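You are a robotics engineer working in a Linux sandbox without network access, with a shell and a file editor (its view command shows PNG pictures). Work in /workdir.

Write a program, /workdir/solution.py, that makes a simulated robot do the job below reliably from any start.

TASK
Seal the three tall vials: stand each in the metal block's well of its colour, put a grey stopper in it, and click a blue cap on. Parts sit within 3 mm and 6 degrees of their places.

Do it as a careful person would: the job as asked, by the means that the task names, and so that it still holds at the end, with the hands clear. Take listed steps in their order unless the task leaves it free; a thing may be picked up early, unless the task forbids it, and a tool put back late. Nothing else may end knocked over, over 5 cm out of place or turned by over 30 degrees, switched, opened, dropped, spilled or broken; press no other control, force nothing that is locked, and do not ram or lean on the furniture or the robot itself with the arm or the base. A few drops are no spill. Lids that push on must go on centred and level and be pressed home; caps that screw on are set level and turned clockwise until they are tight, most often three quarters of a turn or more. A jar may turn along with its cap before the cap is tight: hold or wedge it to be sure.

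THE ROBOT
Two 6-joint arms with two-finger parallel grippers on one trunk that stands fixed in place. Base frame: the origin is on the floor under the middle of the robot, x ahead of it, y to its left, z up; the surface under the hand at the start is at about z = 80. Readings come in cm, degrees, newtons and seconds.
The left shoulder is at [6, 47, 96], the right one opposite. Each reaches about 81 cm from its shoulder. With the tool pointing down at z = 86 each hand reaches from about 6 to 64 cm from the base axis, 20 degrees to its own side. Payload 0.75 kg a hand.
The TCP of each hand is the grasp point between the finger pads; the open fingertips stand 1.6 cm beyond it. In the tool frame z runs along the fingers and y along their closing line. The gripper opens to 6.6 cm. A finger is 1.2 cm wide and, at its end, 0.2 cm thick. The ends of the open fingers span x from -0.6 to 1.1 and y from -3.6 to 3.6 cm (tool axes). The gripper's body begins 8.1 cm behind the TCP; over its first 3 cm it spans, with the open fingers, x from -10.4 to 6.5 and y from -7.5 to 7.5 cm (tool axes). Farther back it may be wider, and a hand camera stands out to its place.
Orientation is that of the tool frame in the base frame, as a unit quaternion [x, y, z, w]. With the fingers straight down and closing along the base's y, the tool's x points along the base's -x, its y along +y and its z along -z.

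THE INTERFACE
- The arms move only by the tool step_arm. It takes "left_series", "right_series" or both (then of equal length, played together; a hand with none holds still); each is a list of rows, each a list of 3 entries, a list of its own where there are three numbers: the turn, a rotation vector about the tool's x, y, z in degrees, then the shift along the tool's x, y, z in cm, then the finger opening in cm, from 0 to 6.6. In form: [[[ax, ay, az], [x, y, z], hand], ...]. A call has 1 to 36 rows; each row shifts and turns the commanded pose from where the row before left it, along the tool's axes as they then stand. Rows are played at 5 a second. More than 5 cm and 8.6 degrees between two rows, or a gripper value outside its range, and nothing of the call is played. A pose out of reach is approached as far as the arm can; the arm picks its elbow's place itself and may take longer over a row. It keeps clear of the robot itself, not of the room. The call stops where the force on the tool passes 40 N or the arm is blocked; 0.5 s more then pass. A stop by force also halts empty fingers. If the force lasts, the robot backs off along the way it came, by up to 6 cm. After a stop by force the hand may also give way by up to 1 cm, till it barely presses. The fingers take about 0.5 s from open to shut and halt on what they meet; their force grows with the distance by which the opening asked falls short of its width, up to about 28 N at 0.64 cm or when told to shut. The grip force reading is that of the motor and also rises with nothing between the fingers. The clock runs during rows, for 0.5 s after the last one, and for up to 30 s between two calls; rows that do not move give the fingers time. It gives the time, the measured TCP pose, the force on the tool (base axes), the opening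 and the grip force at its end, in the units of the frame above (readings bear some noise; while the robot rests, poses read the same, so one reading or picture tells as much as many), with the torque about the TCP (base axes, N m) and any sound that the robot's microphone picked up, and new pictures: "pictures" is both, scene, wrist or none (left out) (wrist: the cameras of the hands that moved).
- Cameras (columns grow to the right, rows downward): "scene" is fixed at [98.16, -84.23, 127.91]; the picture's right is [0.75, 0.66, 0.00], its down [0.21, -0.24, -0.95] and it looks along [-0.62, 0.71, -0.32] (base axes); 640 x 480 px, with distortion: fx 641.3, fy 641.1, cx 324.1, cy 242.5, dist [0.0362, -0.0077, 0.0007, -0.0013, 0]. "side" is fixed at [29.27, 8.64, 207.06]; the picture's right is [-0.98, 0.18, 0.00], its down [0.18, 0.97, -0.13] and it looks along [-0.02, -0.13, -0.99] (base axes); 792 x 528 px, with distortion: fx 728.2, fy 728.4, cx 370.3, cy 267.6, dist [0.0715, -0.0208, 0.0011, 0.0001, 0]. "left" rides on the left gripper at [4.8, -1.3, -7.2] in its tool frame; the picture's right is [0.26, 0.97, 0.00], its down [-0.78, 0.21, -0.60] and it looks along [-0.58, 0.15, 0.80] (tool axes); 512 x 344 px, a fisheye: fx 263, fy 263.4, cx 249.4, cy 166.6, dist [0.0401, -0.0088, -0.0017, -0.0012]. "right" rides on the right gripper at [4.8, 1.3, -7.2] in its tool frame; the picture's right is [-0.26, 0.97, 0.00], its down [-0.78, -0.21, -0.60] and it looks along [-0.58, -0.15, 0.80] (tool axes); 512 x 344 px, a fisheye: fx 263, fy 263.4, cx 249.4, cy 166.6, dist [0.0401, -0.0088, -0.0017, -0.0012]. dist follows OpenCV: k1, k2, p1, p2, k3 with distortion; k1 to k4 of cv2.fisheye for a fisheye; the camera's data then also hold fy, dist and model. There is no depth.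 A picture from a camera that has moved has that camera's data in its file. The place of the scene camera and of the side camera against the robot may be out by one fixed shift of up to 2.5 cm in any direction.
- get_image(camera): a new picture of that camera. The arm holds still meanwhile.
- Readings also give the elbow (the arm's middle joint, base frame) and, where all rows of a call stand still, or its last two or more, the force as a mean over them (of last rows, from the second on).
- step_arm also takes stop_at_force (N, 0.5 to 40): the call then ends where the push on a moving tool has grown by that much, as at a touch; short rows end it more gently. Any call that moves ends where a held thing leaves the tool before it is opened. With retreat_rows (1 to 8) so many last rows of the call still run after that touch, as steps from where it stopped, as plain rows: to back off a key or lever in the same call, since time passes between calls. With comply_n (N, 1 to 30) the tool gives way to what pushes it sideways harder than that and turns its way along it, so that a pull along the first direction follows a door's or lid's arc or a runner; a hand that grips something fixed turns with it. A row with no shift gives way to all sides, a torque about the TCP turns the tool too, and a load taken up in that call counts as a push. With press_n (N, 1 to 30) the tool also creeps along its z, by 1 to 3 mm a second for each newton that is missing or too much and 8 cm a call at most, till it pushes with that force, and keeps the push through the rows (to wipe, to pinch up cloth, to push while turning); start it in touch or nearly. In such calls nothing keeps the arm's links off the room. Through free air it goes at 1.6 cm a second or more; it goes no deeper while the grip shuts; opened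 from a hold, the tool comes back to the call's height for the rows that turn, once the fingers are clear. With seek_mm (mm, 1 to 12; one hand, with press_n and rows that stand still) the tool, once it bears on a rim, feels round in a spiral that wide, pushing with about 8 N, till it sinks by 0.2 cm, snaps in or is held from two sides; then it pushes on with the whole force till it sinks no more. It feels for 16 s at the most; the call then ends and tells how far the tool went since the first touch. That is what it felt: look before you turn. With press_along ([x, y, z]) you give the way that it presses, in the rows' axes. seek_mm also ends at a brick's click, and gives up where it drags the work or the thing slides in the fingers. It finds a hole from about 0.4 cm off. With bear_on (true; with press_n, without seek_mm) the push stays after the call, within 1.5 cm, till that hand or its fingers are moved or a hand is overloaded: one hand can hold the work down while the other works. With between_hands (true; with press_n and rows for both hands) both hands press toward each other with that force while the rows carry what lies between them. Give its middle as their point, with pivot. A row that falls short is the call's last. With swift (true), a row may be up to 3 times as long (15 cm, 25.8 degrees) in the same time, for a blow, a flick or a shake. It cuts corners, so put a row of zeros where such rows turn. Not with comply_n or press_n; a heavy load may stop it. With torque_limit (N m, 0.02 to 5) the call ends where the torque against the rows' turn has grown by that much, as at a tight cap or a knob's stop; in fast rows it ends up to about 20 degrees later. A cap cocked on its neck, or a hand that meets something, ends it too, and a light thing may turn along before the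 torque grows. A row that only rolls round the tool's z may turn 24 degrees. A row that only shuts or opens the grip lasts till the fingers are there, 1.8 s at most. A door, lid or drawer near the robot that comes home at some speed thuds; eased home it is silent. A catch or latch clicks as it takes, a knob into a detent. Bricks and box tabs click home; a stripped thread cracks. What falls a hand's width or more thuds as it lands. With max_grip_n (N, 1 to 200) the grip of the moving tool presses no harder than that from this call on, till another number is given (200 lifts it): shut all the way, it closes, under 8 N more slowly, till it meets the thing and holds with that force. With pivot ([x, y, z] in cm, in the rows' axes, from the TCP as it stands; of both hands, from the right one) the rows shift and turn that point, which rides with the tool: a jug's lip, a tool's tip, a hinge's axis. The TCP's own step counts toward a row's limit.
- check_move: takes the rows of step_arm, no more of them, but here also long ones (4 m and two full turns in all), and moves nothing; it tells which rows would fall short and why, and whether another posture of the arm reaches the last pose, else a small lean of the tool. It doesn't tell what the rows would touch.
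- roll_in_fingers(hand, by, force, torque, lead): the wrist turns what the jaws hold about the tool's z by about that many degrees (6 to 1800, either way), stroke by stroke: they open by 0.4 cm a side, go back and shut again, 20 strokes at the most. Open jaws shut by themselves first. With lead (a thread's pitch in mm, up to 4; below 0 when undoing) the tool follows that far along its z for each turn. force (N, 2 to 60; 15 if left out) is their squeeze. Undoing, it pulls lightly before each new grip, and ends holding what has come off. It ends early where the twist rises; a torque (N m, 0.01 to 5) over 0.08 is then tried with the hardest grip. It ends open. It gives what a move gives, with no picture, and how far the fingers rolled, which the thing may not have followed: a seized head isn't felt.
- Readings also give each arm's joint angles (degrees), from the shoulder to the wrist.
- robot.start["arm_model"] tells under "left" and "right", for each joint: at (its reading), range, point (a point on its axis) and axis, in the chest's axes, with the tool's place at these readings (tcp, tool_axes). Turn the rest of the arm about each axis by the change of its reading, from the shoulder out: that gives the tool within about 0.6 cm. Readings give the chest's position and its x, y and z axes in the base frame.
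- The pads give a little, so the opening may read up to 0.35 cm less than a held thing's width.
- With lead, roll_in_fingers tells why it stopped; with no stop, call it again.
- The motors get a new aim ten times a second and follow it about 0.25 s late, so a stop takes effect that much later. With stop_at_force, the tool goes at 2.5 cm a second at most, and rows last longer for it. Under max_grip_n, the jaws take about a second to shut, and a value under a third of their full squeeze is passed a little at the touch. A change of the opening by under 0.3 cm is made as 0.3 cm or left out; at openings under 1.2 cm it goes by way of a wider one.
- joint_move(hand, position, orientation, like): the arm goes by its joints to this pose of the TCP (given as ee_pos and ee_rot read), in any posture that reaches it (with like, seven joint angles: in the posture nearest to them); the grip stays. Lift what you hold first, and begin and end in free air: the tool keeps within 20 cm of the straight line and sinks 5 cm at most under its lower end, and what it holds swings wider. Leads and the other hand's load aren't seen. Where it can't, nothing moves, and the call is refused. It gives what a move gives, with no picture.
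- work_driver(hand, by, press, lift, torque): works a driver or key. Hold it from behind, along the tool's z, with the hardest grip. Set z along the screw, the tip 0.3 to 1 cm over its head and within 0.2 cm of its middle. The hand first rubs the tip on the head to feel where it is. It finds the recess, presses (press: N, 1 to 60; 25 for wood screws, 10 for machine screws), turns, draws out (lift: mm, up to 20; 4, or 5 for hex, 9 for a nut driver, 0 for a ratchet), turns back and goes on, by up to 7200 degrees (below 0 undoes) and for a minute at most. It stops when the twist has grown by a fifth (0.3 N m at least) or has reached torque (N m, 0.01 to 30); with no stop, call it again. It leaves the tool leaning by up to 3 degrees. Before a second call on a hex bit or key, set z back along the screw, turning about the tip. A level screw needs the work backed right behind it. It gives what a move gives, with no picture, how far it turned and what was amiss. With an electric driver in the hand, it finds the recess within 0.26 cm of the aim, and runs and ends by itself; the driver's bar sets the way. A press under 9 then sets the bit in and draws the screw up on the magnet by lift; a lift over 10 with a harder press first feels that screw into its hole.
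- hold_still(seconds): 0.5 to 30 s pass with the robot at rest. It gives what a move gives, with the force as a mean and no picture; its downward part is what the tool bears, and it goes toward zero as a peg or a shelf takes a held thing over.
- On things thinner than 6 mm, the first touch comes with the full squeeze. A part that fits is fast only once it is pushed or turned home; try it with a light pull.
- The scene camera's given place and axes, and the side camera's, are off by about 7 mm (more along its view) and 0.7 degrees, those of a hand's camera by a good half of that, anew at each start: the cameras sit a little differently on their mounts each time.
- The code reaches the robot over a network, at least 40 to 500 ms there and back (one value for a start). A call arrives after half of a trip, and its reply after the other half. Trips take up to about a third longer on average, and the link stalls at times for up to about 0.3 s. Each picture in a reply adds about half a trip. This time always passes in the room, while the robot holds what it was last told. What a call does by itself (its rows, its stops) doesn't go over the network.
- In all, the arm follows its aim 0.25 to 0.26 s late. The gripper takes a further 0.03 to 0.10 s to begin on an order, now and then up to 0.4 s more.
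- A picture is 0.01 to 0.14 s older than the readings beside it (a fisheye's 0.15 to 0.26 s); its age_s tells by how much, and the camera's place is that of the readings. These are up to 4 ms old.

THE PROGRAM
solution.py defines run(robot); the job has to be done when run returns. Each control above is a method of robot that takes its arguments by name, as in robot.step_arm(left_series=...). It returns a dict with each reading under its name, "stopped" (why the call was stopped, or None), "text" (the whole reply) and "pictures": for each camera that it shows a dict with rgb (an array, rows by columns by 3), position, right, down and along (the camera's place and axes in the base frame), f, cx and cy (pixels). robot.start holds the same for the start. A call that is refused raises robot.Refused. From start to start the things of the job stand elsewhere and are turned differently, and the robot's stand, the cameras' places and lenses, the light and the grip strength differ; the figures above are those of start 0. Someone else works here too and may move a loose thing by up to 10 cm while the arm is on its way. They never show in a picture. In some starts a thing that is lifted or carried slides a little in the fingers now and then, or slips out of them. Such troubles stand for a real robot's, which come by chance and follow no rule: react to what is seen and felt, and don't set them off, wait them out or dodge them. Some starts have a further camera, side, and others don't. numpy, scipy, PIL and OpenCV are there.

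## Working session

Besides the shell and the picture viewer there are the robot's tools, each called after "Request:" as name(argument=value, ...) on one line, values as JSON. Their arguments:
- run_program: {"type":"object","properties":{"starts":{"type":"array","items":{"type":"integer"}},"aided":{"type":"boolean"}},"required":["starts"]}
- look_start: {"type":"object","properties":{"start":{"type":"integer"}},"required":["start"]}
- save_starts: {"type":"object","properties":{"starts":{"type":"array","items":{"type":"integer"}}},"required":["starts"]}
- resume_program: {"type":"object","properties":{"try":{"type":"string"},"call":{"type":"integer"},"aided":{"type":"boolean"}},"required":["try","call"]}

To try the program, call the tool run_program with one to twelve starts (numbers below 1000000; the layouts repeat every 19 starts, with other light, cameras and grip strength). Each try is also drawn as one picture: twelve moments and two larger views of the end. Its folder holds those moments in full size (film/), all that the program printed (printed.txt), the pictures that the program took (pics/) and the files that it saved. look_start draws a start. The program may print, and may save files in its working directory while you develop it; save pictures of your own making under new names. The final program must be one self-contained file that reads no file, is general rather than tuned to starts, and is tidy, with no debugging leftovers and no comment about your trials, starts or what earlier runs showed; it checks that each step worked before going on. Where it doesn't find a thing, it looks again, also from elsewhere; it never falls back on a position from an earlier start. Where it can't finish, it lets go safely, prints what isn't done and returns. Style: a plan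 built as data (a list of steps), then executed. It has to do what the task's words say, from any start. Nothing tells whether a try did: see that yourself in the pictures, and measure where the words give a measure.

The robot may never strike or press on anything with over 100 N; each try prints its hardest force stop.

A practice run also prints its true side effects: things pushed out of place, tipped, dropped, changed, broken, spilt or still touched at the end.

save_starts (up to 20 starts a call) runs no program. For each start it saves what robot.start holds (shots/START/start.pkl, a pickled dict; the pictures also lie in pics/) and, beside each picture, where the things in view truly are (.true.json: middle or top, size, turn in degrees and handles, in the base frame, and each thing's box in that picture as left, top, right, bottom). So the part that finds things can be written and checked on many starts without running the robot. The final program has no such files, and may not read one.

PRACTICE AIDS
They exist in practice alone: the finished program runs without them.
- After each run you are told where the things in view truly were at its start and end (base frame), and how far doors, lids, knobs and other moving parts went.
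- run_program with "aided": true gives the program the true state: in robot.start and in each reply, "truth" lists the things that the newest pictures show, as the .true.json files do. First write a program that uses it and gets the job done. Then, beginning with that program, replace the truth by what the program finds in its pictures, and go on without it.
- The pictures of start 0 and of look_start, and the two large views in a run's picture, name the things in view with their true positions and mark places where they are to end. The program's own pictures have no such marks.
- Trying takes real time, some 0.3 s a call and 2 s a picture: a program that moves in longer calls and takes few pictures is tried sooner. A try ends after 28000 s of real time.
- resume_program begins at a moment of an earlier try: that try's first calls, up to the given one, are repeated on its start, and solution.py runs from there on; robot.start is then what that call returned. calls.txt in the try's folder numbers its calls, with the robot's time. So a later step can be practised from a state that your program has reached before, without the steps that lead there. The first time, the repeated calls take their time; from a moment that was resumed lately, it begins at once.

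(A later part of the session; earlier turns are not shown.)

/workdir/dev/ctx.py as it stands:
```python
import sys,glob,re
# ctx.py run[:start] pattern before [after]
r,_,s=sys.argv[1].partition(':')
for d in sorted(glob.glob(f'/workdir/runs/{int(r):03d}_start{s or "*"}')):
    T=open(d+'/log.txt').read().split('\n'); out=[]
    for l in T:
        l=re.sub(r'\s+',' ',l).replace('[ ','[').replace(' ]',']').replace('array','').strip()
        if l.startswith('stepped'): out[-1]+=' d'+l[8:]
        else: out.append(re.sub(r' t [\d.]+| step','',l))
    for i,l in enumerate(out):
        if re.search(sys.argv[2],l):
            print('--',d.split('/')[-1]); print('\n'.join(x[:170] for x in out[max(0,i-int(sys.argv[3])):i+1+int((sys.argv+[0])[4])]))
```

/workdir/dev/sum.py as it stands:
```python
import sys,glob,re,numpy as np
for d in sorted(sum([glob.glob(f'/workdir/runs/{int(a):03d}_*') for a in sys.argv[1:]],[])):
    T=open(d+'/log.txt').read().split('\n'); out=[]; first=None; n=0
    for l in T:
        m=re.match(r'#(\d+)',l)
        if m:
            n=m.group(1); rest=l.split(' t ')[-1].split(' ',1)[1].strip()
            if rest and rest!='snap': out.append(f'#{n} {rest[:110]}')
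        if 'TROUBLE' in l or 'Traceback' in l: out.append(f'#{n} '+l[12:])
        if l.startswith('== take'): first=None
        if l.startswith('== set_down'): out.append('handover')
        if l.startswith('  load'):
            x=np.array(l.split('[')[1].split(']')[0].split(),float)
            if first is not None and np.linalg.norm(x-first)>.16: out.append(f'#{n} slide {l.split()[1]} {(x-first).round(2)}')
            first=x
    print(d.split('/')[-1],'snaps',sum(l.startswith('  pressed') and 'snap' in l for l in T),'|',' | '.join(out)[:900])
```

Request:
run_program(starts=[49,50,51,52,53,54,55,56], aided=true)

```text
start 49: the program ran to its end; ended at 606 s after 401 calls; force stops 0; side effects: none; picture: runs/023_start49/film.png
truly, at the start (base frame, cm): sealing block middle [46.2, 16.4, 81.4], turned 99.0 degrees; wood headspace vial middle [26.0, 28.5, 83.7], turned -86.0 degrees; rubber stopper middle [33.4, 8.2, 80.7], turned -93.0 degrees; cork headspace vial middle [33.7, -3.6, 83.7], turned -168.0 degrees; rubber stopper middle [34.3, 15.5, 80.7], turned -8.0 degrees; resin headspace vial middle [43.7, 35.3, 83.7], turned 175.0 degrees; rubber stopper middle [33.7, -14.4, 80.7], turned 55.0 degrees; snap cap middle [41.4, 3.6, 80.7], turned 121.0 degrees; snap cap middle [28.2, -4.0, 80.7], turned -39.0 degrees; snap cap middle [46.4, -7.2, 80.7], turned -154.0 degrees; stopper holder middle [40.0, -8.0, 80.4], turned -90.0 degrees; vial holder middle [36.5, 30.0, 80.8], turned -90.0 degrees; bench cloth middle [60.8, -15.2, 80.1], its own corners [[50.5, -5.2, 80.1], [50.6, -24.9, 80.1], [70.4, -24.9, 80.1], [70.3, -5.1, 80.1]], 100% lying open; bowl of water middle [60.0, 35.0, 82.5], turned -90.0 degrees
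truly, at the end (base frame, cm): sealing block middle [46.2, 16.4, 81.4], turned 99.0 degrees; wood headspace vial middle [47.0, 10.9, 84.6], turned -86.0 degrees; rubber stopper middle [46.2, 16.3, 88.2], turned -86.0 degrees; cork headspace vial middle [46.2, 16.3, 84.6], turned -160.0 degrees; rubber stopper middle [47.1, 10.9, 88.2], turned -12.0 degrees; resin headspace vial middle [45.3, 21.8, 84.6], turned 134.0 degrees; rubber stopper middle [45.3, 21.7, 88.2], turned 78.0 degrees; snap cap middle [46.2, 16.3, 88.5], turned -175.0 degrees; snap cap middle [47.0, 10.9, 88.5], turned -24.0 degrees; snap cap middle [45.3, 21.8, 88.5], turned -150.0 degrees; vial holder middle [36.5, 30.0, 80.8], turned -90.0 degrees
truly, parts that move: tare key slides from 0 (shut) to 2 (open) mm: -0 at the start, -0 to -0 on the way, -0 at the end; balance power key slides from 0 (shut) to 2 (open) mm: -0 at the start, -0 to -0 on the way, -0 at the end

start 50: the program ran to its end; ended at 632 s after 428 calls; force stops 0; side effects: none; picture: runs/023_start50/film.png
truly, at the start (base frame, cm): sealing block middle [48.6, 1.7, 81.4], turned 76.0 degrees; wood headspace vial middle [32.9, -6.2, 83.7], turned 55.0 degrees; rubber stopper middle [27.3, -4.4, 80.7], turned -171.0 degrees; cork headspace vial middle [33.1, -0.2, 83.7], turned -167.0 degrees; rubber stopper middle [33.5, -20.9, 80.7], turned 112.0 degrees; resin headspace vial middle [42.9, 15.4, 83.7], turned 115.0 degrees; rubber stopper middle [28.1, -12.5, 80.7], turned -3.0 degrees; snap cap middle [38.6, 1.6, 80.7], turned 51.0 degrees; snap cap middle [35.7, 6.7, 80.7], turned 158.0 degrees; snap cap middle [47.6, -25.7, 80.7], turned 135.0 degrees; vial holder middle [36.5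, 20.0, 80.8], turned -90.0 degrees; stopper holder middle [40.0, -18.0, 80.4], turned -90.0 degrees; bowl of water middle [60.0, 25.0, 82.5], turned -90.0 degrees; bench cloth middle [60.8, -25.2, 80.1], its own corners [[50.5, -15.2, 80.1], [50.6, -34.9, 80.1], [70.4, -34.9, 80.1], [70.3, -15.2, 80.1]], 100% lying open
truly, at the end (base frame, cm): sealing block middle [48.6, 1.7, 81.4], turned 76.0 degrees; wood headspace vial middle [47.2, -3.7, 84.6], turned 45.0 degrees; rubber stopper middle [49.8, 7.0, 88.2], turned -156.0 degrees; cork headspace vial middle [48.5, 1.7, 84.6], turned -149.0 degrees; rubber stopper middle [47.2, -3.7, 88.2], turned 115.0 degrees; resin headspace vial middle [49.8, 7.0, 84.6], turned 103.0 degrees; rubber stopper middle [48.6, 1.7, 88.2], turned -6.0 degrees; snap cap middle [48.5, 1.7, 88.5], turned 19.0 degrees; snap cap middle [49.8, 7.0, 88.5], turned 161.0 degrees; snap cap middle [47.2, -3.7, 88.5], turned 153.0 degrees; vial holder middle [36.5, 20.0, 80.8], turned -90.0 degrees
truly, parts that move: balance power key slides from 0 (shut) to 2 (open) mm: -0 at the start, -0 to -0 on the way, -0 at the end; tare key slides from 0 (shut) to 2 (open) mm: -0 at the start, -0 to -0 on the way, -0 at the end

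start 51: the program ran to its end; ended at 743 s after 411 calls; force stops 0; side effects: none; picture: runs/023_start51/film.png
truly, at the start (base frame, cm): sealing block middle [42.7, -1.2, 81.4], turned -86.0 degrees; wood headspace vial middle [29.4, -1.0, 83.7], turned 57.0 degrees; rubber stopper middle [25.1, 0.1, 80.7], turned 112.0 degrees; cork headspace vial middle [24.6, 19.9, 83.7], turned -120.0 degrees; rubber stopper middle [31.2, -19.8, 80.7], turned -115.0 degrees; resin headspace vial middle [27.7, 6.4, 83.7], turned 119.0 degrees; rubber stopper middle [35.3, -1.4, 80.7], turned -122.0 degrees; snap cap middle [40.7, 15.2, 80.7], turned -69.0 degrees; snap cap middle [41.6, -21.3, 80.7], turned -56.0 degrees; snap cap middle [25.5, -24.3, 80.7], turned 129.0 degrees; vial holder middle [31.5, 20.0, 80.8], turned -90.0 degrees; stopper holder middle [35.0, -18.0, 80.4], turned -90.0 degrees; bench cloth middle [55.8, -25.2, 80.1], its own corners [[45.5, -15.2, 80.1], [45.6, -34.9, 80.1], [65.4, -34.9, 80.1], [65.3, -15.1, 80.1]], 100% lying open; bowl of water middle [55.0, 25.0, 82.5], turned -90.0 degrees; sponge middle [69.8, -33.3, 81.6]; marker pen middle [73.5, 15.0, 80.9], turned -78.0 degrees
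truly, at the end (base frame, cm): sealing block middle [42.7, -1.2, 81.4], turned -86.0 degrees; wood headspace vial middle [42.2, 4.3, 84.6], turned 72.0 degrees; rubber stopper middle [42.2, 4.3, 88.2], turned 131.0 degrees; cork headspace vial middle [42.7, -1.3, 84.6], turned -117.0 degrees; rubber stopper middle [43.0, -6.8, 88.2], turned -60.0 degrees; resin headspace vial middle [43.0, -6.8, 84.6], turned 104.0 degrees; rubber stopper middle [42.6, -1.3, 88.2], turned -87.0 degrees; snap cap middle [42.2, 4.3, 88.5], turned -66.0 degrees; snap cap middle [43.0, -6.8, 88.5], turned -23.0 degrees; snap cap middle [42.7, -1.3, 88.5], turned 141.0 degrees; vial holder middle [31.5, 20.0, 80.8], turned -90.0 degrees; stopper holder middle [35.0, -18.0, 80.4], turned -90.0 degrees
truly, parts that move: balance power key slides from 0 (shut) to 2 (open) mm: -0 at the start, -0 to -0 on the way, -0 at the end; tare key slides from 0 (shut) to 2 (open) mm: -0 at the start, -0 to -0 on the way, -0 at the end

start 52: the program ran to its end; ended at 683 s after 465 calls; force stops 0; side effects: none; picture: runs/023_start52/film.png
truly, at the start (base frame, cm): sealing block middle [48.9, -0.9, 81.4], turned -102.0 degrees; wood headspace vial middle [48.1, 19.1, 83.7], turned -32.0 degrees; rubber stopper middle [29.5, 1.9, 80.7], turned -127.0 degrees; cork headspace vial middle [34.1, 4.3, 83.7], turned 124.0 degrees; rubber stopper middle [25.6, -16.4, 80.7], turned -50.0 degrees; resin headspace vial middle [47.6, 29.8, 83.7], turned -133.0 degrees; rubber stopper middle [30.8, -10.9, 80.7], turned 43.0 degrees; snap cap middle [26.8, 8.0, 80.7], turned -102.0 degrees; snap cap middle [36.3, -5.4, 80.7], turned 175.0 degrees; snap cap middle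 [47.5, -23.9, 80.7], turned -15.0 degrees; vial holder middle [36.5, 20.0, 80.8], turned -90.0 degrees; stopper holder middle [40.0, -18.0, 80.4], turned -90.0 degrees; bowl of water middle [60.0, 25.0, 82.5], turned -90.0 degrees
truly, at the end (base frame, cm): sealing block middle [48.9, -0.9, 81.4], turned -102.0 degrees; wood headspace vial middle [50.0, 4.5, 84.6], turned -52.0 degrees; rubber stopper middle [50.0, 4.4, 88.2], turned -118.0 degrees; cork headspace vial middle [48.9, -0.9, 84.6], turned 111.0 degrees; rubber stopper middle [47.7, -6.3, 88.2], turned -62.0 degrees; resin headspace vial middle [47.7, -6.3, 84.6], turned 166.0 degrees; rubber stopper middle [48.9, -0.9, 88.2], turned 48.0 degrees; snap cap middle [48.9, -0.9, 88.5], turned -110.0 degrees; snap cap middle [50.0, 4.5, 88.5], turned 170.0 degrees; snap cap middle [47.7, -6.3, 88.5], turned 0.0 degrees; vial holder middle [36.5, 20.0, 80.8], turned -90.0 degrees; stopper holder middle [40.0, -18.0, 80.4], turned -90.0 degrees
truly, parts that move: top drawer slides from 0 (shut) to 445 (open) mm: 0 at the start, 0 to 0 on the way, 0 at the end; balance power key slides from 0 (shut) to 2 (open) mm: -0 at the start, -0 to -0 on the way, -0 at the end; tare key slides from 0 (shut) to 2 (open) mm: -0 at the start, -0 to -0 on the way, -0 at the end; third drawer slides from 0 (shut) to 445 (open) mm: 0 at the start, 0 to 0 on the way, 0 at the end

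start 53: the program ran to its end; ended at 659 s after 415 calls; force stops 0; side effects: none; picture: runs/023_start53/film.png
truly, at the start (base frame, cm): sealing block middle [51.9, 10.9, 81.4], turned -97.0 degrees; wood headspace vial middle [51.9, 38.1, 83.7], turned -104.0 degrees; rubber stopper middle [44.7, 3.7, 80.7], turned 135.0 degrees; cork headspace vial middle [34.1, 35.9, 83.7], turned 112.0 degrees; rubber stopper middle [32.8, -8.6, 80.7], turned -166.0 degrees; resin headspace vial middle [35.4, 14.3, 83.7], turned 41.0 degrees; rubber stopper middle [33.7, -2.8, 80.7], turned 42.0 degrees; snap cap middle [42.7, 18.5, 80.7], turned 101.0 degrees; snap cap middle [38.3, 7.2, 80.7], turned -47.0 degrees; snap cap middle [53.6, -11.1, 80.7], turned -30.0 degrees; stopper holder middle [45.0, -8.0, 80.4], turned -90.0 degrees; vial holder middle [41.5, 30.0, 80.8], turned -90.0 degrees; bench cloth middle [65.8, -15.2, 80.1], its own corners [[55.5, -5.2, 80.1], [55.6, -24.9, 80.1], [75.4, -24.9, 80.1], [75.3, -5.1, 80.1]], 100% lying open
truly, at the end (base frame, cm): sealing block middle [51.9, 10.9, 81.4], turned -97.0 degrees; wood headspace vial middle [52.5, 16.3, 84.6], turned -147.0 degrees; rubber stopper middle [51.3, 5.4, 88.2], turned 92.0 degrees; cork headspace vial middle [51.9, 10.9, 84.6], turned 75.0 degrees; rubber stopper middle [51.9, 10.9, 88.2], turned -170.0 degrees; resin headspace vial middle [51.3, 5.4, 84.6], turned 47.0 degrees; rubber stopper middle [52.5, 16.3, 88.2], turned 50.0 degrees; snap cap middle [52.5, 16.3, 88.5], turned 105.0 degrees; snap cap middle [51.9, 10.9, 88.5], turned -64.0 degrees; snap cap middle [51.3, 5.4, 88.5], turned -37.0 degrees; vial holder middle [41.5, 30.0, 80.8],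 turned -90.0 degrees
truly, parts that move: right glass door slides from 0 (shut) to 150 (open) mm: 0 at the start, 0 to 0 on the way, 0 at the end; balance power key slides from 0 (shut) to 2 (open) mm: -0 at the start, -0 to -0 on the way, -0 at the end

start 54: the program ran to its end; ended at 632 s after 444 calls; force stops 0; side effects: none; picture: runs/023_start54/film.png
truly, at the start (base frame, cm): sealing block middle [58.1, 4.8, 81.4], turned -92.0 degrees; wood headspace vial middle [40.5, 18.4, 83.7], turned -178.0 degrees; rubber stopper middle [43.7, -9.9, 80.7], turned 109.0 degrees; cork headspace vial middle [39.0, 32.0, 83.7], turned -93.0 degrees; rubber stopper middle [43.3, 10.7, 80.7], turned -15.0 degrees; resin headspace vial middle [41.4, -1.5, 83.7], turned 173.0 degrees; rubber stopper middle [57.3, -10.8, 80.7], turned 131.0 degrees; snap cap middle [56.0, -18.8, 80.7], turned -146.0 degrees; snap cap middle [38.8, 7.0, 80.7], turned -11.0 degrees; snap cap middle [38.7, -12.7, 80.7], turned 119.0 degrees; vial holder middle [46.5, 25.0, 80.8], turned -90.0 degrees; stopper holder middle [50.0, -13.0, 80.4], turned -90.0 degrees
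truly, at the end (base frame, cm): sealing block middle [58.1, 4.8, 81.4], turned -92.0 degrees; wood headspace vial middle [58.2, 10.4, 84.6], turned -176.0 degrees; rubber stopper middle [58.1, 4.8, 88.2], turned 109.0 degrees; cork headspace vial middle [58.0, 4.8, 84.6], turned -89.0 degrees; rubber stopper middle [58.2, 10.4, 88.2], turned -9.0 degrees; resin headspace vial middle [58.0, -0.7, 84.6], turned 173.0 degrees; rubber stopper middle [58.0, -0.7, 88.2], turned 148.0 degrees; snap cap middle [58.0, -0.7, 88.5], turned -113.0 degrees; snap cap middle [58.2, 10.4, 88.5], turned -4.0 degrees; snap cap middle [58.0, 4.8, 88.5], turned 122.0 degrees; vial holder middle [46.5, 25.0, 80.8], turned -90.0 degrees
truly, parts that move: second drawer slides from 0 (shut) to 445 (open) mm: 0 at the start, 0 to 0 on the way, 0 at the end

start 55: the program ran to its end; ended at 850 s after 456 calls; force stops 0; side effects: none; picture: runs/023_start55/film.png
truly, at the start (base frame, cm): sealing block middle [43.3, 3.2, 81.4], turned 177.0 degrees; wood headspace vial middle [26.7, -0.8, 83.7], turned 40.0 degrees; rubber stopper middle [39.9, -22.6, 80.7], turned 59.0 degrees; cork headspace vial middle [23.5, 23.4, 83.7], turned 54.0 degrees; rubber stopper middle [26.6, -7.0, 80.7], turned -75.0 degrees; resin headspace vial middle [26.3, 11.3, 83.7], turned 142.0 degrees; rubber stopper middle [41.4, -17.5, 80.7], turned -8.0 degrees; snap cap middle [36.6, 9.8, 80.7], turned 108.0 degrees; snap cap middle [29.0, -11.8, 80.7], turned -106.0 degrees; snap cap middle [26.2, -20.6, 80.7], turned -67.0 degrees; vial holder middle [31.5, 25.0, 80.8], turned -90.0 degrees; stopper holder middle [35.0, -13.0, 80.4], turned -90.0 degrees; bench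 cloth middle [55.8, -20.2, 80.1], its own corners [[45.5, -10.2, 80.1], [45.6, -29.9, 80.1], [65.4, -29.9, 80.1], [65.3, -10.1, 80.1]], 100% lying open; bowl of water middle [55.0, 30.0, 82.5], turned -90.0 degrees
truly, at the end (base frame, cm): sealing block middle [43.3, 3.2, 81.4], turned 177.0 degrees; wood headspace vial middle [48.8, 2.9, 84.6], turned 60.0 degrees; rubber stopper middle [37.9, 3.4, 88.2], turned 103.0 degrees; cork headspace vial middle [43.4, 3.1, 84.6], turned 67.0 degrees; rubber stopper middle [48.8, 2.9, 88.2], turned -91.0 degrees; resin headspace vial middle [37.9, 3.4, 84.6], turned 168.0 degrees; rubber stopper middle [43.3, 3.1, 88.2], turned -32.0 degrees; snap cap middle [43.4, 3.1, 88.5], turned 159.0 degrees; snap cap middle [48.8, 2.9, 88.5], turned -93.0 degrees; snap cap middle [37.9, 3.4, 88.5], turned -83.0 degrees; vial holder middle [31.5, 25.0, 80.8], turned -90.0 degrees
truly, parts that move: balance power key slides from 0 (shut) to 2 (open) mm: -0 at the start, -0 to -0 on the way, -0 at the end; tare key slides from 0 (shut) to 2 (open) mm: -0 at the start, -0 to -0 on the way, -0 at the end; weighing pan slides from 0 (shut) to 0 (open) mm: 0.3 at the start, 0.3 to 0.3 on the way, 0.3 at the end; right glass door slides from 0 (shut) to 150 (open) mm: 0 at the start, 0 to 0 on the way, 0 at the end
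the stopper is no longer there
the stopper is no longer there
the stopper is no longer there
the stopper is no longer there

start 56: the program ran to its end; ended at 656 s after 392 calls; force stops 0; side effects: none; picture: runs/023_start56/film.png
truly, at the start (base frame, cm): sealing block middle [41.1, 1.5, 81.4], turned 167.0 degrees; wood headspace vial middle [24.7, 33.1, 83.7], turned 105.0 degrees; rubber stopper middle [28.4, 6.1, 80.7], turned -140.0 degrees; cork headspace vial middle [24.2, 11.3, 83.7], turned -35.0 degrees; rubber stopper middle [25.5, -7.8, 80.7], turned 114.0 degrees; resin headspace vial middle [25.9, 24.2, 83.7], turned 173.0 degrees; rubber stopper middle [28.8, -22.8, 80.7], turned -49.0 degrees; snap cap middle [42.4, 16.8, 80.7], turned -14.0 degrees; snap cap middle [27.5, -14.8, 80.7], turned 100.0 degrees; snap cap middle [42.9, -11.2, 80.7], turned -103.0 degrees; bench cloth middle [55.8, -20.2, 80.1], its own corners [[45.5, -10.2, 80.1], [45.6, -29.9, 80.1], [65.4, -29.9, 80.1], [65.3, -10.1, 80.1]], 100% lying open; vial holder middle [31.5, 25.0, 80.8], turned -90.0 degrees; stopper holder middle [35.0, -13.0, 80.4], turned -90.0 degrees; sponge middle [69.8, -28.3, 81.6]; bowl of water middle [55.0, 30.0, 82.5], turned -90.0 degrees
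truly, at the end (base frame, cm): sealing block middle [41.1, 1.5, 81.4], turned 167.0 degrees; wood headspace vial middle [46.5, 0.2, 84.6], turned 90.0 degrees; rubber stopper middle [41.1, 1.4, 88.2], turned -142.0 degrees; cork headspace vial middle [41.1, 1.4, 84.6], turned -24.0 degrees; rubber stopper middle [46.5, 0.2, 88.2], turned 150.0 degrees; resin headspace vial middle [35.8, 2.7, 84.6], turned 176.0 degrees; rubber stopper middle [23.5, -28.4, 80.7], turned -67.0 degrees; snap cap middle [41.1, 1.4, 88.5], turned -17.0 degrees; snap cap middle [46.5, 0.2, 88.5], turned 127.0 degrees; snap cap middle [42.9, -11.2, 80.7], turned -103.0 degrees; vial holder middle [31.5, 25.0, 80.8], turned -90.0 degrees
truly, parts that move: balance power key slides from 0 (shut) to 2 (open) mm: -0 at the start, -0 to -0 on the way, -0 at the end; tare key slides from 0 (shut) to 2 (open) mm: -0 at the start, -0 to -0 on the way, -0 at the end; right glass door slides from 0 (shut) to 150 (open) mm: 0 at the start, 0 to 0 on the way, 0 at the end; weighing pan slides from 0 (shut) to 0 (open) mm: 0.3 at the start, 0.3 to 0.3 on the way, 0.3 at the end
the stopper is no longer there
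the stopper is no longer there
the stopper is no longer there
the stopper is no longer there
the stopper is no longer there
there is no room to bring a stopper to the yellow well
not done: the stopper at the yellow well
not done: the cap at the yellow well
```

```bash
cd /workdir; python3 dev/sum.py 23; python3 dev/stats.py 23; for s in 55 56; do grep "mark stopper" runs/023_start$s/log.txt | tr -s ' ' | tr '\n' ';'; echo; grep -n "^== take stop\|TROUBLE" runs/023_start$s/log.txt | cut -c1-120; done; python3 dev/ctx.py 23:56 "TROUBLE the" 0 9 | grep " P \|TROUB" | cut -c1-60 | head -30
```

```text
023_start49 snaps 3 | 
023_start50 snaps 3 | 
023_start51 snaps 3 | 
023_start52 snaps 3 | handover
023_start53 snaps 3 | 
023_start54 snaps 3 | 
023_start55 snaps 3 | #113 slide vial [0.03 0.   0.16] | #184 the stopper is no longer there | #193 the stopper is no longer there | #201 the stopper is no longer there | #302 the stopper is no longer there
023_start56 snaps 2 | #265 the stopper is no longer there | #275 the stopper is no longer there | #286 the stopper is no longer there | #293 the stopper is no longer there | #304 the stopper is no longer there | #306 there is no room to bring a stopper to the yellow well
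vial 24 err mean [ 0.087 -0.014 -0.06 ] rms 0.129 max 0.19 settle rms 0.055 tries [ 0 24]
stopper 23 err mean [ 0.044 -0.003 -0.121] rms 0.106 max 0.22 settle rms 0.065 tries [ 0 23]
cap 23 err mean [ 0.029  0.005 -0.06 ] rms 0.093 max 0.13 settle rms 0.067 tries [ 0 23]
 mark stopper grey [26.36 -7.1 ] 9 4.0; mark stopper grey [ 39.57 -22.74] 11 4; mark stopper grey [ 41.04 -17.73] 14 4; mark stopper grey [86.85 33.72] 1 1.0; mark stopper grey [86.83 20.47] 1 1.0; mark stopper grey [87.7 9.62] 1 1.0; mark stopper grey [75.33 31.53] 1 1.0; mark stopper grey [85.82 16.06] 1 1.0; mark stopper grey [83.01 25.3 ] 1 1.0; mark stopper grey [83.85 8.33] 1 1.0; mark stopper grey [ 80.75 -28.16] 1 1.0;
364:== take stopper grey [26.36 -7.1  81.17] left lean 18 twist 0 cost 0.4
373:!!! TROUBLE the stopper is no longer there
379:== take stopper grey [75.33 31.53 81.17] left lean 40 twist 0 cost 3.0
390:!!! TROUBLE the stopper is no longer there
396:== take stopper grey [72.6  28.03 81.17] left lean 35 twist 0 cost 2.3
404:!!! TROUBLE the stopper is no longer there
406:== take stopper grey [ 41.04 -17.73  81.17] right lean 25 twist 0 cost 0.9
531:== take stopper grey [ 39.57 -22.74  81.17] right lean 18 twist -46 cost 0.6
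616:== take stopper grey [75.06 34.04 81.17] left lean 40 twist 0 cost 2.5
630:!!! TROUBLE the stopper is no longer there
636:== take stopper grey [30.39 -2.81 81.17] left lean 18 twist 22 cost 0.7
 mark stopper grey [25.5 -7.71] 11 4; mark stopper grey [28.34 6.24] 10 4; mark stopper grey [ 28.81 -22.66] 6 4; mark stopper grey [86.21 34.59] 1 1.0; mark stopper grey [87.67 10.35] 1 1.0; mark stopper grey [75.31 31.97] 1 1.0; mark stopper grey [83.23 26.65] 1 1.0; mark stopper grey [85.9 23.17] 1 1.0; mark stopper grey [ 88.63 -18.79] 1 1.0;
373:== take stopper grey [25.5  -7.71 81.17] left lean 18 twist 0 cost 0.4
458:== take stopper grey [28.34  6.24 81.17] left lean 10 twist 21 cost 0.2
550:== take stopper grey [ 28.81 -22.66  81.17] right lean 18 twist 0 cost 0.4
560:!!! TROUBLE the stopper is no longer there
566:== take stopper grey [75.31 31.97 81.17] left lean 40 twist 0 cost 2.9
578:!!! TROUBLE the stopper is no longer there
586:== take stopper grey [75.22 32.03 81.17] left lean 40 twist 0 cost 2.8
597:!!! TROUBLE the stopper is no longer there
603:== take stopper grey [74.88 33.61 81.17] left lean 40 twist 0 cost 2.5
612:!!! TROUBLE the stopper is no longer there
620:== take stopper grey [75.09 32.01 81.17] left lean 40 twist 0 cost 2.8
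631:!!! TROUBLE the stopper is no longer there
637:!!! TROUBLE there is no room to bring a stopper to the yellow well
!!! TROUBLE the stopper is no longer there
#270 l 2 P [68.68, 27.0, 93.59] F [-13.3, 4.4, -2.0] w 3.43 
!!! TROUBLE the stopper is no longer there
#279 l 2 P [44.28, 33.86, 99.38] F [8.2, -2.4, 0.3] w 6.59 0
#281 l 2 P [68.57, 27.23, 93.62] F [-7.6, 2.8, 0.5] w 3.4 0.
!!! TROUBLE the stopper is no longer there
#290 l 2 P [67.87, 30.18, 92.4] F [13.0, -3.7, -0.7] w 3.4 0
!!! TROUBLE the stopper is no longer there
#297 l 2 P [44.25, 34.0, 99.71] F [9.0, -2.3, -0.1] w 6.59 0
#299 l 2 P [68.87, 27.32, 93.62] F [-12.8, 4.2, -1.1] w 3.4 
!!! TROUBLE the stopper is no longer there
!!! TROUBLE there is no room to bring a stopper to the yello
#308 l 2 P [24.07, -13.2, 92.56] F [3.3, -12.3, -0.5] w 4.1 
!!! TROUBLE there is no room to bring a stopper to the yello
#308 l 2 P [24.07, -13.2, 92.56] F [3.3, -12.3, -0.5] w 4.1 
#311 l 2 P [27.34, -14.82, 84.6] F [-0.7, -0.2, 2.8] w 4.1 0
```

```bash
cd /workdir; wc -l src/*.py; cat src/g_job.py
```

```text
  118 src/a_base.py
  289 src/b_vision.py
   95 src/c_hand.py
  185 src/d_survey.py
  222 src/e_arm.py
  127 src/f_room.py
  530 src/g_job.py
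 1566 total


# ---------------------------------------------------------------- the job

# Where the left hand looks from: x, y, height over the bench, azimuth and lean.
TOUR = [(22, 42, 24, -20, -5), (20, 24, 24, 0, -5), (18, 6, 23, -20, 0), (26, -2, 20, -60, 10),
        (32, 4, 17, -10, 20), (40, 2, 17, -80, 25), (42, 10, 15, -45, 35), (48, 18, 19, -110, 10),
        (38, 16, 16, -40, 0), (30, 22, 15, 10, 25), (28, 16, 16, -110, 15), (44, 34, 20, -100, 0),
        (32, 30, 22, 30, -10)]
HANDOVER_COST = 5.0
IN_WELL = {"vial": "vial", "stopper": "flange", "cap": "cap"}       # what shows of a seated part
OFFSETS = np.array([[x, y, 0] for x in range(-9, 10) for y in range(-9, 10)]) * 0.05
ATTEMPTS = 6


@dataclass
class Load:
    """A part in the fingers; places and directions are in the tool frame."""
    arm: Arm
    kind: str
    colour: str
    lean: float
    point: np.ndarray
    axis: np.ndarray
    width: float
    origin: np.ndarray          # where it stood on the bench
    fit: np.ndarray = None      # where the last picture put it
    sure: bool = False          # whether the latest picture showed it
    failures: int = 0

    @property
    def foot(self):
        return self.point - self.axis * SHAPES[self.kind].foot


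class Job:
    """What is known of the bench, and the steps of the job."""

    def __init__(self, robot):
        self.survey = Survey()
        self.arms = [Arm(robot, hand, self.survey) for hand in HANDS]
        self.wells, self.load = None, None
        self.filled = {colour: [] for colour in COLOURS}
        self.released = set()       # (kind, colour) of parts let go at a well, but not seen seated
        self.doubted = set()        # and of those that were set down to be gripped afresh
        self.clicked = set()        # the wells at which a cap was heard to snap

    # ------------------------------------------------------------ looking

    def use(self, arm):
        """Get the other arm out of this one's way."""
        for other in self.arms:
            if other is not arm:
                other.park(other.polar(*other.pose())[4:] if self.holds(other) else np.zeros(3))

    def holds(self, arm):
        return self.load is not None and self.load.arm is arm

    @staticmethod
    def tour(arm):
        return [(np.array([x, y * arm.side, BENCH + z]), leaning(azimuth * arm.side, lean))
                for x, y, z, azimuth, lean in TOUR]

    def calibrate(self):
        """Look at the bench from many sides, to learn the arms' errors and what stands where."""
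        for arm in self.arms:
            self.use(arm)
            fingers_found = False
            for p, R in self.tour(arm):
                arm.sweep(p, R, pace=4.0)
                fingers_found = fingers_found or arm.find_fingers()
                self.survey.learn(arm.look())
        self.survey.rebuild()
        self.find_block(np.array([45.0, 0.0, BENCH]))

    def hide_load(self, arm, picture, p, R):
        if self.holds(arm):
            load, shape = self.load, SHAPES[self.load.kind]
            picture.hide(cylinder(p + R @ load.point, R @ load.axis,
                                  PARTS[load.kind].radius + 0.1, shape.foot, shape.top))

    def look(self, arm):
        view = arm.look()
        if self.holds(arm):
            self.watch_load(view.picture)
        self.hide_load(arm, view.picture, *arm.pose())
        return view

    def observe(self, view):
        """Note what the view shows of the loose things."""
        hidden = view.picture.hidden.copy()
        for colour, parts in self.filled.items():
            if parts:
                view.picture.hide(cylinder(self.wells[colour], UP, 1.4, 0, 6.6))
        self.survey.update(view)
        view.picture.hidden = hidden

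    def search(self, name, found, near):
        """Look from one place after another, beginning with those that show `near` best."""
        def remoteness(pose):
            p, R = pose
            return apart(p + (R[:, 2] - 0.3 * R[:, 0]) * (p[2] - BENCH), near)

        free = [arm for arm in self.arms if not self.holds(arm)]
        for arm in sorted(free, key=lambda arm: apart(arm.chain.shoulder, near)):
            for pose in sorted(self.tour(arm), key=remoteness):
                if found():
                    return
                self.use(arm)
                arm.sweep(*pose, opening=6.6, pace=4.0)
                self.observe(arm.look())
        if not found():
            raise Trouble(f"the {name} is nowhere to be seen")

    def find_block(self, near):
        self.search("block", self.survey.wells, near)
        self.wells = self.survey.wells()

    def loose(self, kind, colour):
        """The parts that would do for this well."""
        marks = [m for m in self.survey.standing(kind, colour if kind == "vial" else None)
                 if min(apart(m.at, arm.chain.shoulder) for arm in self.arms) < 72]
        return marks[:1 if kind == "vial" else sum(kind not in x for x in self.filled.values())]

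    def solids(self, without=None):
        """What the hand has to keep clear of, but for one mark or the vial in one well."""
        solids = [Solid(m.at, m.at[2] + SHAPES[kind].top, part.radius)
                  for kind, part in PARTS.items() for m in self.survey.standing(kind)
                  if m is not without and (m.belief > 1 or m.colour in HUES)
                  and not self.filled.get(m.colour)]
        for kind, width in (("small hole", 4.0), ("large hole", 5.0)):
            holes = [m.at for m in self.survey.standing(kind) if m.belief > 1.5]
            solids += [row_solid(a, b, width, a[2]) for a, b in combinations(holes, 2)
                       if min(abs(apart(a, b) - PITCH * n) for n in (1, 2)) < 0.5]
        first, middle, last = self.wells.values()
        solids.append(Solid(middle, middle[2], 0.0, np.array(BLOCK_SIZE[:2]) / 2,
                            azimuth_of(last - first)))
        return solids + [Solid(self.wells[colour], BENCH + 9.2, 1.3)
                         for colour, parts in self.filled.items() if parts and colour != without]

    # ------------------------------------------------------------ choosing

    def seat(self, kind, colour):
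        return np.r_[self.wells[colour][:2], BENCH + PARTS[kind].seat]

    def stance_at_bench(self, arm, lean, kind, at, mark=None):
        return best_stance(arm, kind, lean, at, SHAPES[kind].top + 1.7, self.solids(mark))

    def stance_at_well(self, arm, lean, kind, colour):
        rise = PARTS[kind].entry - PARTS[kind].seat + 1.3
        return best_stance(arm, kind, lean, self.seat(kind, colour), rise, self.solids(colour))

    def stances(self, stance_at, *where):
        """A stance for each arm and lean that has one."""
        stances = {(arm, lean): stance_at(arm, lean, *where) for arm in self.arms for lean in LEANS}
        return {key: stance for key, stance in stances.items() if stance}

    @staticmethod
    def cheapest(takes, leaves):
        """The cost of the best way to carry a part without turning it over, and how to take it."""
        ways = [(takes[key].cost + leaves[key].cost, takes[key]) for key in takes if key in leaves]
        return min(ways, key=lambda way: way[0], default=(np.inf, None))

    def choose(self, kind, colour):
        """Which part to take and how, and where to set it down first if it can't go straight."""
        marks = self.loose(kind, colour)
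        wanting = [colour] + [c for c in COLOURS if c != colour and kind not in self.filled[c]]
        takes = [self.stances(self.stance_at_bench, kind, m.at, m) for m in marks]
        leaves = [self.stances(self.stance_at_well, kind, c) for c in wanting[:len(marks)]]
        costs = [[min(self.cheapest(t, l)[0], 40) for t in takes] for l in leaves]
        best = linear_sum_assignment(costs)[1][0]
        cost, stance = self.cheapest(takes[best], leaves[0])
        spot = None
        for place in self.free_spots(kind, marks[best]) if cost > HANDOVER_COST else ():
            there = self.stances(self.stance_at_bench, kind, place, marks[best])
            first, take = self.cheapest(takes[best], there)
            total = first + self.cheapest(there, leaves[0])[0] + HANDOVER_COST
            if total < cost:
                cost, stance, spot = total, take, place
        if stance is None:
            raise Trouble(f"there is no room to bring a {kind} to the {colour} well")
        return marks[best], stance, spot

    def free_spots(self, kind, mark=None):
        """A few empty places amid the things of the job, where both arms reach well."""
        known = [m.at[:2] for m in self.survey.marks if len(m.rays) > 2
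                 and apart(m.at, self.wells["green"]) < 38 and m.at[0] < self.wells["green"][0] + 6]
        area, solids = cv2.convexHull(np.float32(known)), self.solids(mark)
        grid = [np.array([x, y, BENCH]) for x in range(20, 56, 2) for y in range(-30, 31, 2)
                if cv2.pointPolygonTest(area, (x, y), False) > 0]
        room = np.min([solid.distance(np.array(grid)) for solid in solids], axis=0).clip(max=6)
        far = [max(apart(x, arm.chain.shoulder) for arm in self.arms) for x in grid]
        spots = []
        for i in np.argsort(0.3 * np.maximum(far, 57) - room):
            if room[i] > 3 and len(spots) < 4 and all(apart(grid[i], x) > 5 for x in spots):
                spots.append(grid[i] + UP * SHAPES[kind].height)
        return spots

    # ------------------------------------------------------------ handling

    def rise(self, arm):
        """Take the hand, and its load, straight up out of the way of everything."""
        p, R = arm.pose()
        lowest = min(arm.at(TIP_NEAR)[2], arm.at(TIP_FAR)[2])
        if self.holds(arm):
            lowest = min(lowest, arm.at(self.load.point)[2] - SHAPES[self.load.kind].foot)
        if lowest < SAFE - 0.7:
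            if lowest < SAFE - 4:
                arm.step(arm.drawn_in(p + UP * 3.5, R), np.zeros(3))
            arm.step(arm.drawn_in(p + UP * (SAFE - lowest), R), np.zeros(3), pace=1.5)

    def overlook(self, stance, body, sight, opening=None, steepest=25):
        """Look at a body from one lookout after another, till `sight` finds what it expects."""
        arm = stance.arm
        self.use(arm)
        preview = arm.preview(stance.R, opening or arm.width)
        self.hide_load(arm, preview, np.zeros(3), stance.R)
        for lookout in stance.lookouts(preview, body, steepest):
            arm.sweep(lookout, stance.R, opening)
            view = self.look(arm)
            self.observe(view)
            if sight(view):
                return True
        return False

    @staticmethod
    def close_in(stance, target, point):
        stance.arm.sweep(stance.hover, stance.R)
        stance.arm.step(target, point, pace=1.5)

    def take(self, mark, stance):
        """Pick a part up from the bench."""
        arm, kind, fix = stance.arm, mark.kind, Fix(mark.at)
        point = grasp_point(kind, stance.lean)

        def sight(view):
            fit = view.picture.sight(kind, mark.colour, fix.at)
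            if fit:
                fix.add(view.picture, fit)
            return fit is not None

        there = self.overlook(stance, cylinder(mark.at, UP, 1.5, 1.0, 1.0), sight,
                              opening_for(kind), 33 if kind == "vial" else 12)
        if there:
            stance = self.stance_at_bench(arm, stance.lean, kind, fix.at, mark)
            if stance is None:
                raise Trouble(f"something has come in the way of the {kind}")
            self.close_in(stance, fix.at + UP * (SHAPES[kind].top + 1.7), point)
            view = arm.look()
            there = sight(view) or view.picture.shows(kind, fix.at) < 0.5
        if there:
            arm.step(fix.at + UP * 1.0, point)
            there = sight(arm.look())
        if not there:
            mark.gone = True
            raise Trouble(f"the {kind} is no longer there")
        arm.settle(fix.at, point, 0.2)
        if np.linalg.norm(arm.at(point) - fix.at) > 0.4:
            raise Trouble(f"the fingers don't get round the {kind}")
        arm.grip(0.0)
        p, R = arm.pose()
        mark.gone = True
        if not -0.4 < arm.width - 2 * PARTS[kind].radius < 0.1:
            arm.grip(opening_for(kind))
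            raise Trouble(f"the fingers have missed the {kind}")
        self.load = Load(arm, kind, mark.colour, stance.lean, (fix.at - p) @ R * [1, 0, 1],
                         unit(UP @ R * [1, 0, 1]), arm.width, fix.at)
        self.look(arm)
        self.rise(arm)

    def feel_load(self):
        """Tell from the fingers' opening whether the load is still there."""
        load = self.load
        if load and load.arm.width < load.width - 0.6:
            self.load = None
            self.survey.marks.append(Mark(load.kind, load.colour, load.arm.at(load.point), gone=True))
            raise Trouble(f"the {load.kind} has slipped out of the fingers")

    def watch_load(self, picture):
        """Follow the load where it slides in the fingers."""
        self.feel_load()
        load, (p, R) = self.load, self.load.arm.pose()
        last = load.point if load.fit is None else load.fit
        fits = (picture.sight(load.kind, load.colour, p + R @ guess, R @ load.axis)
                for guess in (last, grasp_point(load.kind, load.lean), last - 0.6 * load.axis))
        fit = next(filter(None, fits), None)
        load.sure = fit is not None
        if fit is None:
            return
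        seen = (fit.centre - p) @ R
        ray = unit(seen - load.arm.camera[0])
        shift = seen - load.point
        shift -= ray * (ray @ shift)        # a fit tells the bearing better than the distance
        if load.fit is not None:
            shift = load.axis * (shift @ load.axis) / (1 - (ray @ load.axis) ** 2)
        if load.kind != "vial" and fit.agreement > 0.85:
            shift += (seen - load.point - shift) / 2
        load.point, load.fit = load.point + shift * [1, 0, 1], seen

    def let_go(self):
        load, self.load = self.load, None
        load.arm.grip(opening_for(load.kind))
        load.arm.step(load.arm.at(load.point) + UP * 1.2, load.point)

    def set_down(self, spot=None):
        """Stand the load on the bench, at this spot, else where it came from or at any free one."""
        load = self.load
        arm = load.arm
        spots = [load.origin] + self.free_spots(load.kind) if spot is None else [spot]
        ways = [(self.stance_at_bench(arm, load.lean, load.kind, spot), spot) for spot in spots]
        stance, spot = next((way for way in ways if way[0]), (None, None))
        if stance is None:
            raise Trouble(f"there is no room to set the {load.kind} down")
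        self.overlook(stance, cylinder(spot, UP, 3.0, SHAPES[load.kind].foot, 0), bool)
        if self.stance_at_bench(arm, load.lean, load.kind, spot) is None:
            raise Trouble(f"something has come in the way of the {load.kind}")
        self.close_in(stance, spot + UP * 1.5, load.point)
        self.look(arm)
        arm.lower(spot - UP * 0.15, load.point)
        self.survey.marks.append(Mark(load.kind, load.colour,
                                      np.r_[arm.at(load.point)[:2], BENCH + SHAPES[load.kind].height],
                                      belief=4))
        self.let_go()
        self.rise(arm)

    # ------------------------------------------------------------ at the wells

    @staticmethod
    def over(well, height):
        """The point on the well's axis at this height over the bench."""
        return well + UP * (height - SHAPES["ring"].height)

    def sight_seated(self, picture, kind, colour, well):
        """The fit of a part that sits in its place at this well, or None."""
        seat = self.over(well, PARTS[kind].seat)
        fit = picture.sight(IN_WELL[kind], TINT_OF.get(kind, colour), seat)
        if fit and (kind != "stopper" or picture.opaque(fit.centre + UP * SHAPES[kind].top)):
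            return fit
        return None

    def sight_well(self, view, colour, fix):
        """Tell from the ring, and from what stands in it, where the well's axis is.  False if
        the view belies the fix or, for a new fix, fails to bear it out."""
        picture, count = view.picture, fix.count
        shown, fit = picture.shows("ring", fix.at), picture.sight("ring", colour, fix.at)
        if fit:
            fix.add(picture, fit)
        for kind in self.filled[colour]:
            seat = self.over(fix.at, PARTS[kind].seat)
            shown = max(shown, picture.shows(IN_WELL[kind], seat))
            fit = self.sight_seated(picture, kind, colour, fix.at)
            if fit:
                fix.add(picture, fit, fix.at - seat)
        return fix.count > count or count > 0 and shown < 0.5

    def lose_block(self, arm, colour):
        """Forget where the block was, and look for it."""
        self.rise(arm)
        for mark in self.survey.standing("ring"):
            mark.gone = mark.seen < self.survey.count
        self.find_block(self.wells[colour])
        raise Trouble("the block has been moved")

    def feel_in(self, well):
        """Let the load down into its place.  Where it lands on the rim, try the likeliest
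        place beside those that have been tried."""
        load = self.load
        arm, part, drop = load.arm, PARTS[load.kind], SHAPES[load.kind].foot
        odds = np.exp(-np.linalg.norm(OFFSETS, axis=1) / 0.12)
        caught = np.linalg.norm(OFFSETS - OFFSETS[:, None], axis=2) < 0.16
        for _ in range(4):
            aim = well + OFFSETS[np.argmax(caught @ odds)]
            arm.settle(self.over(aim, part.entry + 0.2 - drop), load.foot, 0.11)
            z = arm.lower(self.over(aim, part.seat - 0.4 - drop), load.foot)
            if z < self.over(well, part.seat + 0.55 - drop)[2]:
                return
            tried = arm.at(load.foot)
            odds[np.linalg.norm((well + OFFSETS - tried)[:, :2], axis=1) < 0.16] *= 0.15
            arm.step(np.r_[tried[:2], self.over(well, part.entry + 1.0 - drop)[2]], load.foot)
            self.look(arm)
        raise Trouble(f"the {load.kind} doesn't go in")

    def insert(self, colour):
        """Put the load in its place at this well."""
        load = self.load
        arm, kind, part = load.arm, load.kind, PARTS[load.kind]
        fix = Fix(self.wells[colour])

        def stance_now():
            stance = self.stance_at_well(arm, load.lean, kind, colour)
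            if stance is None:
                load.failures += 2
                raise Trouble(f"the {colour} well has to be reached in another way")
            return stance

        def sight(view):
            return self.sight_well(view, colour, fix)

        stance = stance_now()
        there = self.overlook(stance, cylinder(fix.at, UP, 2, 0, 6 * (kind != "vial")), sight)
        if there:
            self.close_in(stance_now(), self.over(fix.at, part.entry + 1.7), load.point)
            there = sight(self.look(arm))
        if there:
            arm.step(self.over(fix.at, part.entry + 1.0 - SHAPES[kind].foot), load.foot)
            there = sight(self.look(arm))
        if not there:
            self.lose_block(arm, colour)
        self.wells[colour] = np.r_[fix.at[:2], self.wells[colour][2]]
        load.failures += 1
        if not load.sure and (kind, colour) not in self.doubted:
            self.doubted.add((kind, colour))
            load.failures += 2
            raise Trouble(f"the {kind} isn't seen to sit straight in the fingers")
        arm.heard = ""
        self.feel_in(fix.at)
        if kind == "cap":
            arm.press(self.over(fix.at, part.seat - 0.45), load.point, 22.0)
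        if "snap" in arm.heard:
            self.clicked.add(colour)
        elif not sight(self.look(arm)):
            self.lose_block(arm, colour)
        elif kind == "cap" and not (load.sure and apart(arm.at(load.point), fix.at) < 0.25):
            raise Trouble("the cap has gone on askew")
        self.released.add((kind, colour))
        self.let_go()
        arm.step(self.over(fix.at, part.seat + 2.2), load.point)
        fit = self.sight_seated(arm.look().picture, kind, colour, fix.at)
        self.rise(arm)
        if fit is None or fit.agreement < 0.7 and kind == "stopper":
            raise Trouble(f"the {kind} isn't seen to sit in its place")
        if kind == "cap" and colour not in self.clicked:
            raise Trouble("the cap hasn't clicked")

    def tamp(self, stance, kind, well):
        """Press a stopper or a cap home with the fingertips; whether it is home."""
        arm, top = stance.arm, self.over(well, PARTS[kind].seat + SHAPES[kind].top)
        tip = TIP_NEAR if stance.lean else (TIP_NEAR + TIP_FAR) / 2
        arm.sweep(stance.hover, stance.R, opening=1.25)
        arm.step(top + UP * 2.0, tip)
        arm.settle(top + UP * 1.0, tip, 0.2)
        arm.heard = ""
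        arm.lower(top - UP * 0.5, tip)
        arm.press(top - UP * 0.4, tip, 32.0 if kind == "cap" else 9.0)
        home = "snap" in arm.heard or abs(arm.at(tip)[2] - top[2]) < (0.15 if kind == "cap" else 0.35)
        arm.step(top + UP * 1.5, tip)
        self.rise(arm)
        return home

    def make_good(self, kind, colour):
        """Go back to a part that was let go at this well; whether it is seated in the end."""
        stances = self.stances(self.stance_at_well, kind, colour).values()
        if not stances:
            raise Trouble(f"the {colour} well is out of reach")
        stance, fix = min(stances, key=lambda stance: stance.cost), Fix(self.wells[colour])

        def found(sight):
            return self.overlook(stance, cylinder(fix.at, UP, 2, 0, 6), sight, 6.6)

        if not found(lambda view: self.sight_well(view, colour, fix)):
            self.lose_block(stance.arm, colour)
        home = kind == "vial" or kind == "cap" and colour in self.clicked
        return ((home or self.tamp(stance, kind, fix.at))
                and found(lambda view: self.sight_seated(view.picture, kind, colour, fix.at)))

    # ------------------------------------------------------------ the steps

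    def bring(self, kind, colour):
        """Bring a part of this kind to its place at the well of this colour."""
        load = self.load
        if load and (load.failures > 1 or (load.kind, load.colour) != (kind, TINT_OF.get(kind, colour))
                     or (kind, colour) in self.released):
            self.set_down()
        if (kind, colour) not in self.released or not self.make_good(kind, colour):
            while self.load is None:
                lost = [m.at for m in self.survey.marks if m.kind == kind and m.gone]
                self.search(kind, lambda: self.loose(kind, colour), (lost or [self.wells[colour]])[-1])
                mark, stance, spot = self.choose(kind, colour)
                self.take(mark, stance)
                self.released.discard((kind, colour))
                if spot is not None:
                    self.set_down(spot)
            self.insert(colour)
        self.filled[colour].append(kind)

    def attempt(self, step, *arguments):
        """Run a step; if it goes wrong, say so and get the hands out of the way."""
        try:
            step(*arguments)
            return True
        except Trouble as trouble:
            print(trouble)
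        for action, *about in [(self.feel_load,)] + [(self.rise, arm) for arm in self.arms]:
            try:
                action(*about)
            except Trouble as trouble:
                print(trouble)
        return False

    def insist(self, step, *arguments):
        return any(self.attempt(step, *arguments) for _ in range(3))

    def execute(self, plan):
        """Work through the plan in its order; a step that keeps failing lets its like go first."""
        kinds, tries = list(PARTS), dict.fromkeys(plan, 0)
        while due := [(kind, colour) for kind, colour in plan if tries[kind, colour] < ATTEMPTS
                      and len(self.filled[colour]) == kinds.index(kind)]:
            step = min(due, key=lambda step: (kinds.index(step[0]), tries[step] // 3))
            tries[step] += 1
            self.attempt(self.bring, *step)

    def withdraw(self):
        """Leave the hands empty and clear of the work."""
        if self.load:
            self.set_down()
        for arm in self.arms:
            arm.park()


def run(robot):
    job = Job(robot)
    if job.insist(job.calibrate):
        farthest_first = sorted(COLOURS, key=lambda colour: -min(
            apart(job.wells[colour], arm.chain.shoulder) for arm in job.arms))
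        plan = [(kind, colour) for kind in PARTS for colour in farthest_first]
        job.execute(plan)
    job.insist(job.withdraw)
    for colour, parts in job.filled.items():
        for kind in list(PARTS)[len(parts):]:
            print(f"not done: the {kind} at the {colour} well")
```

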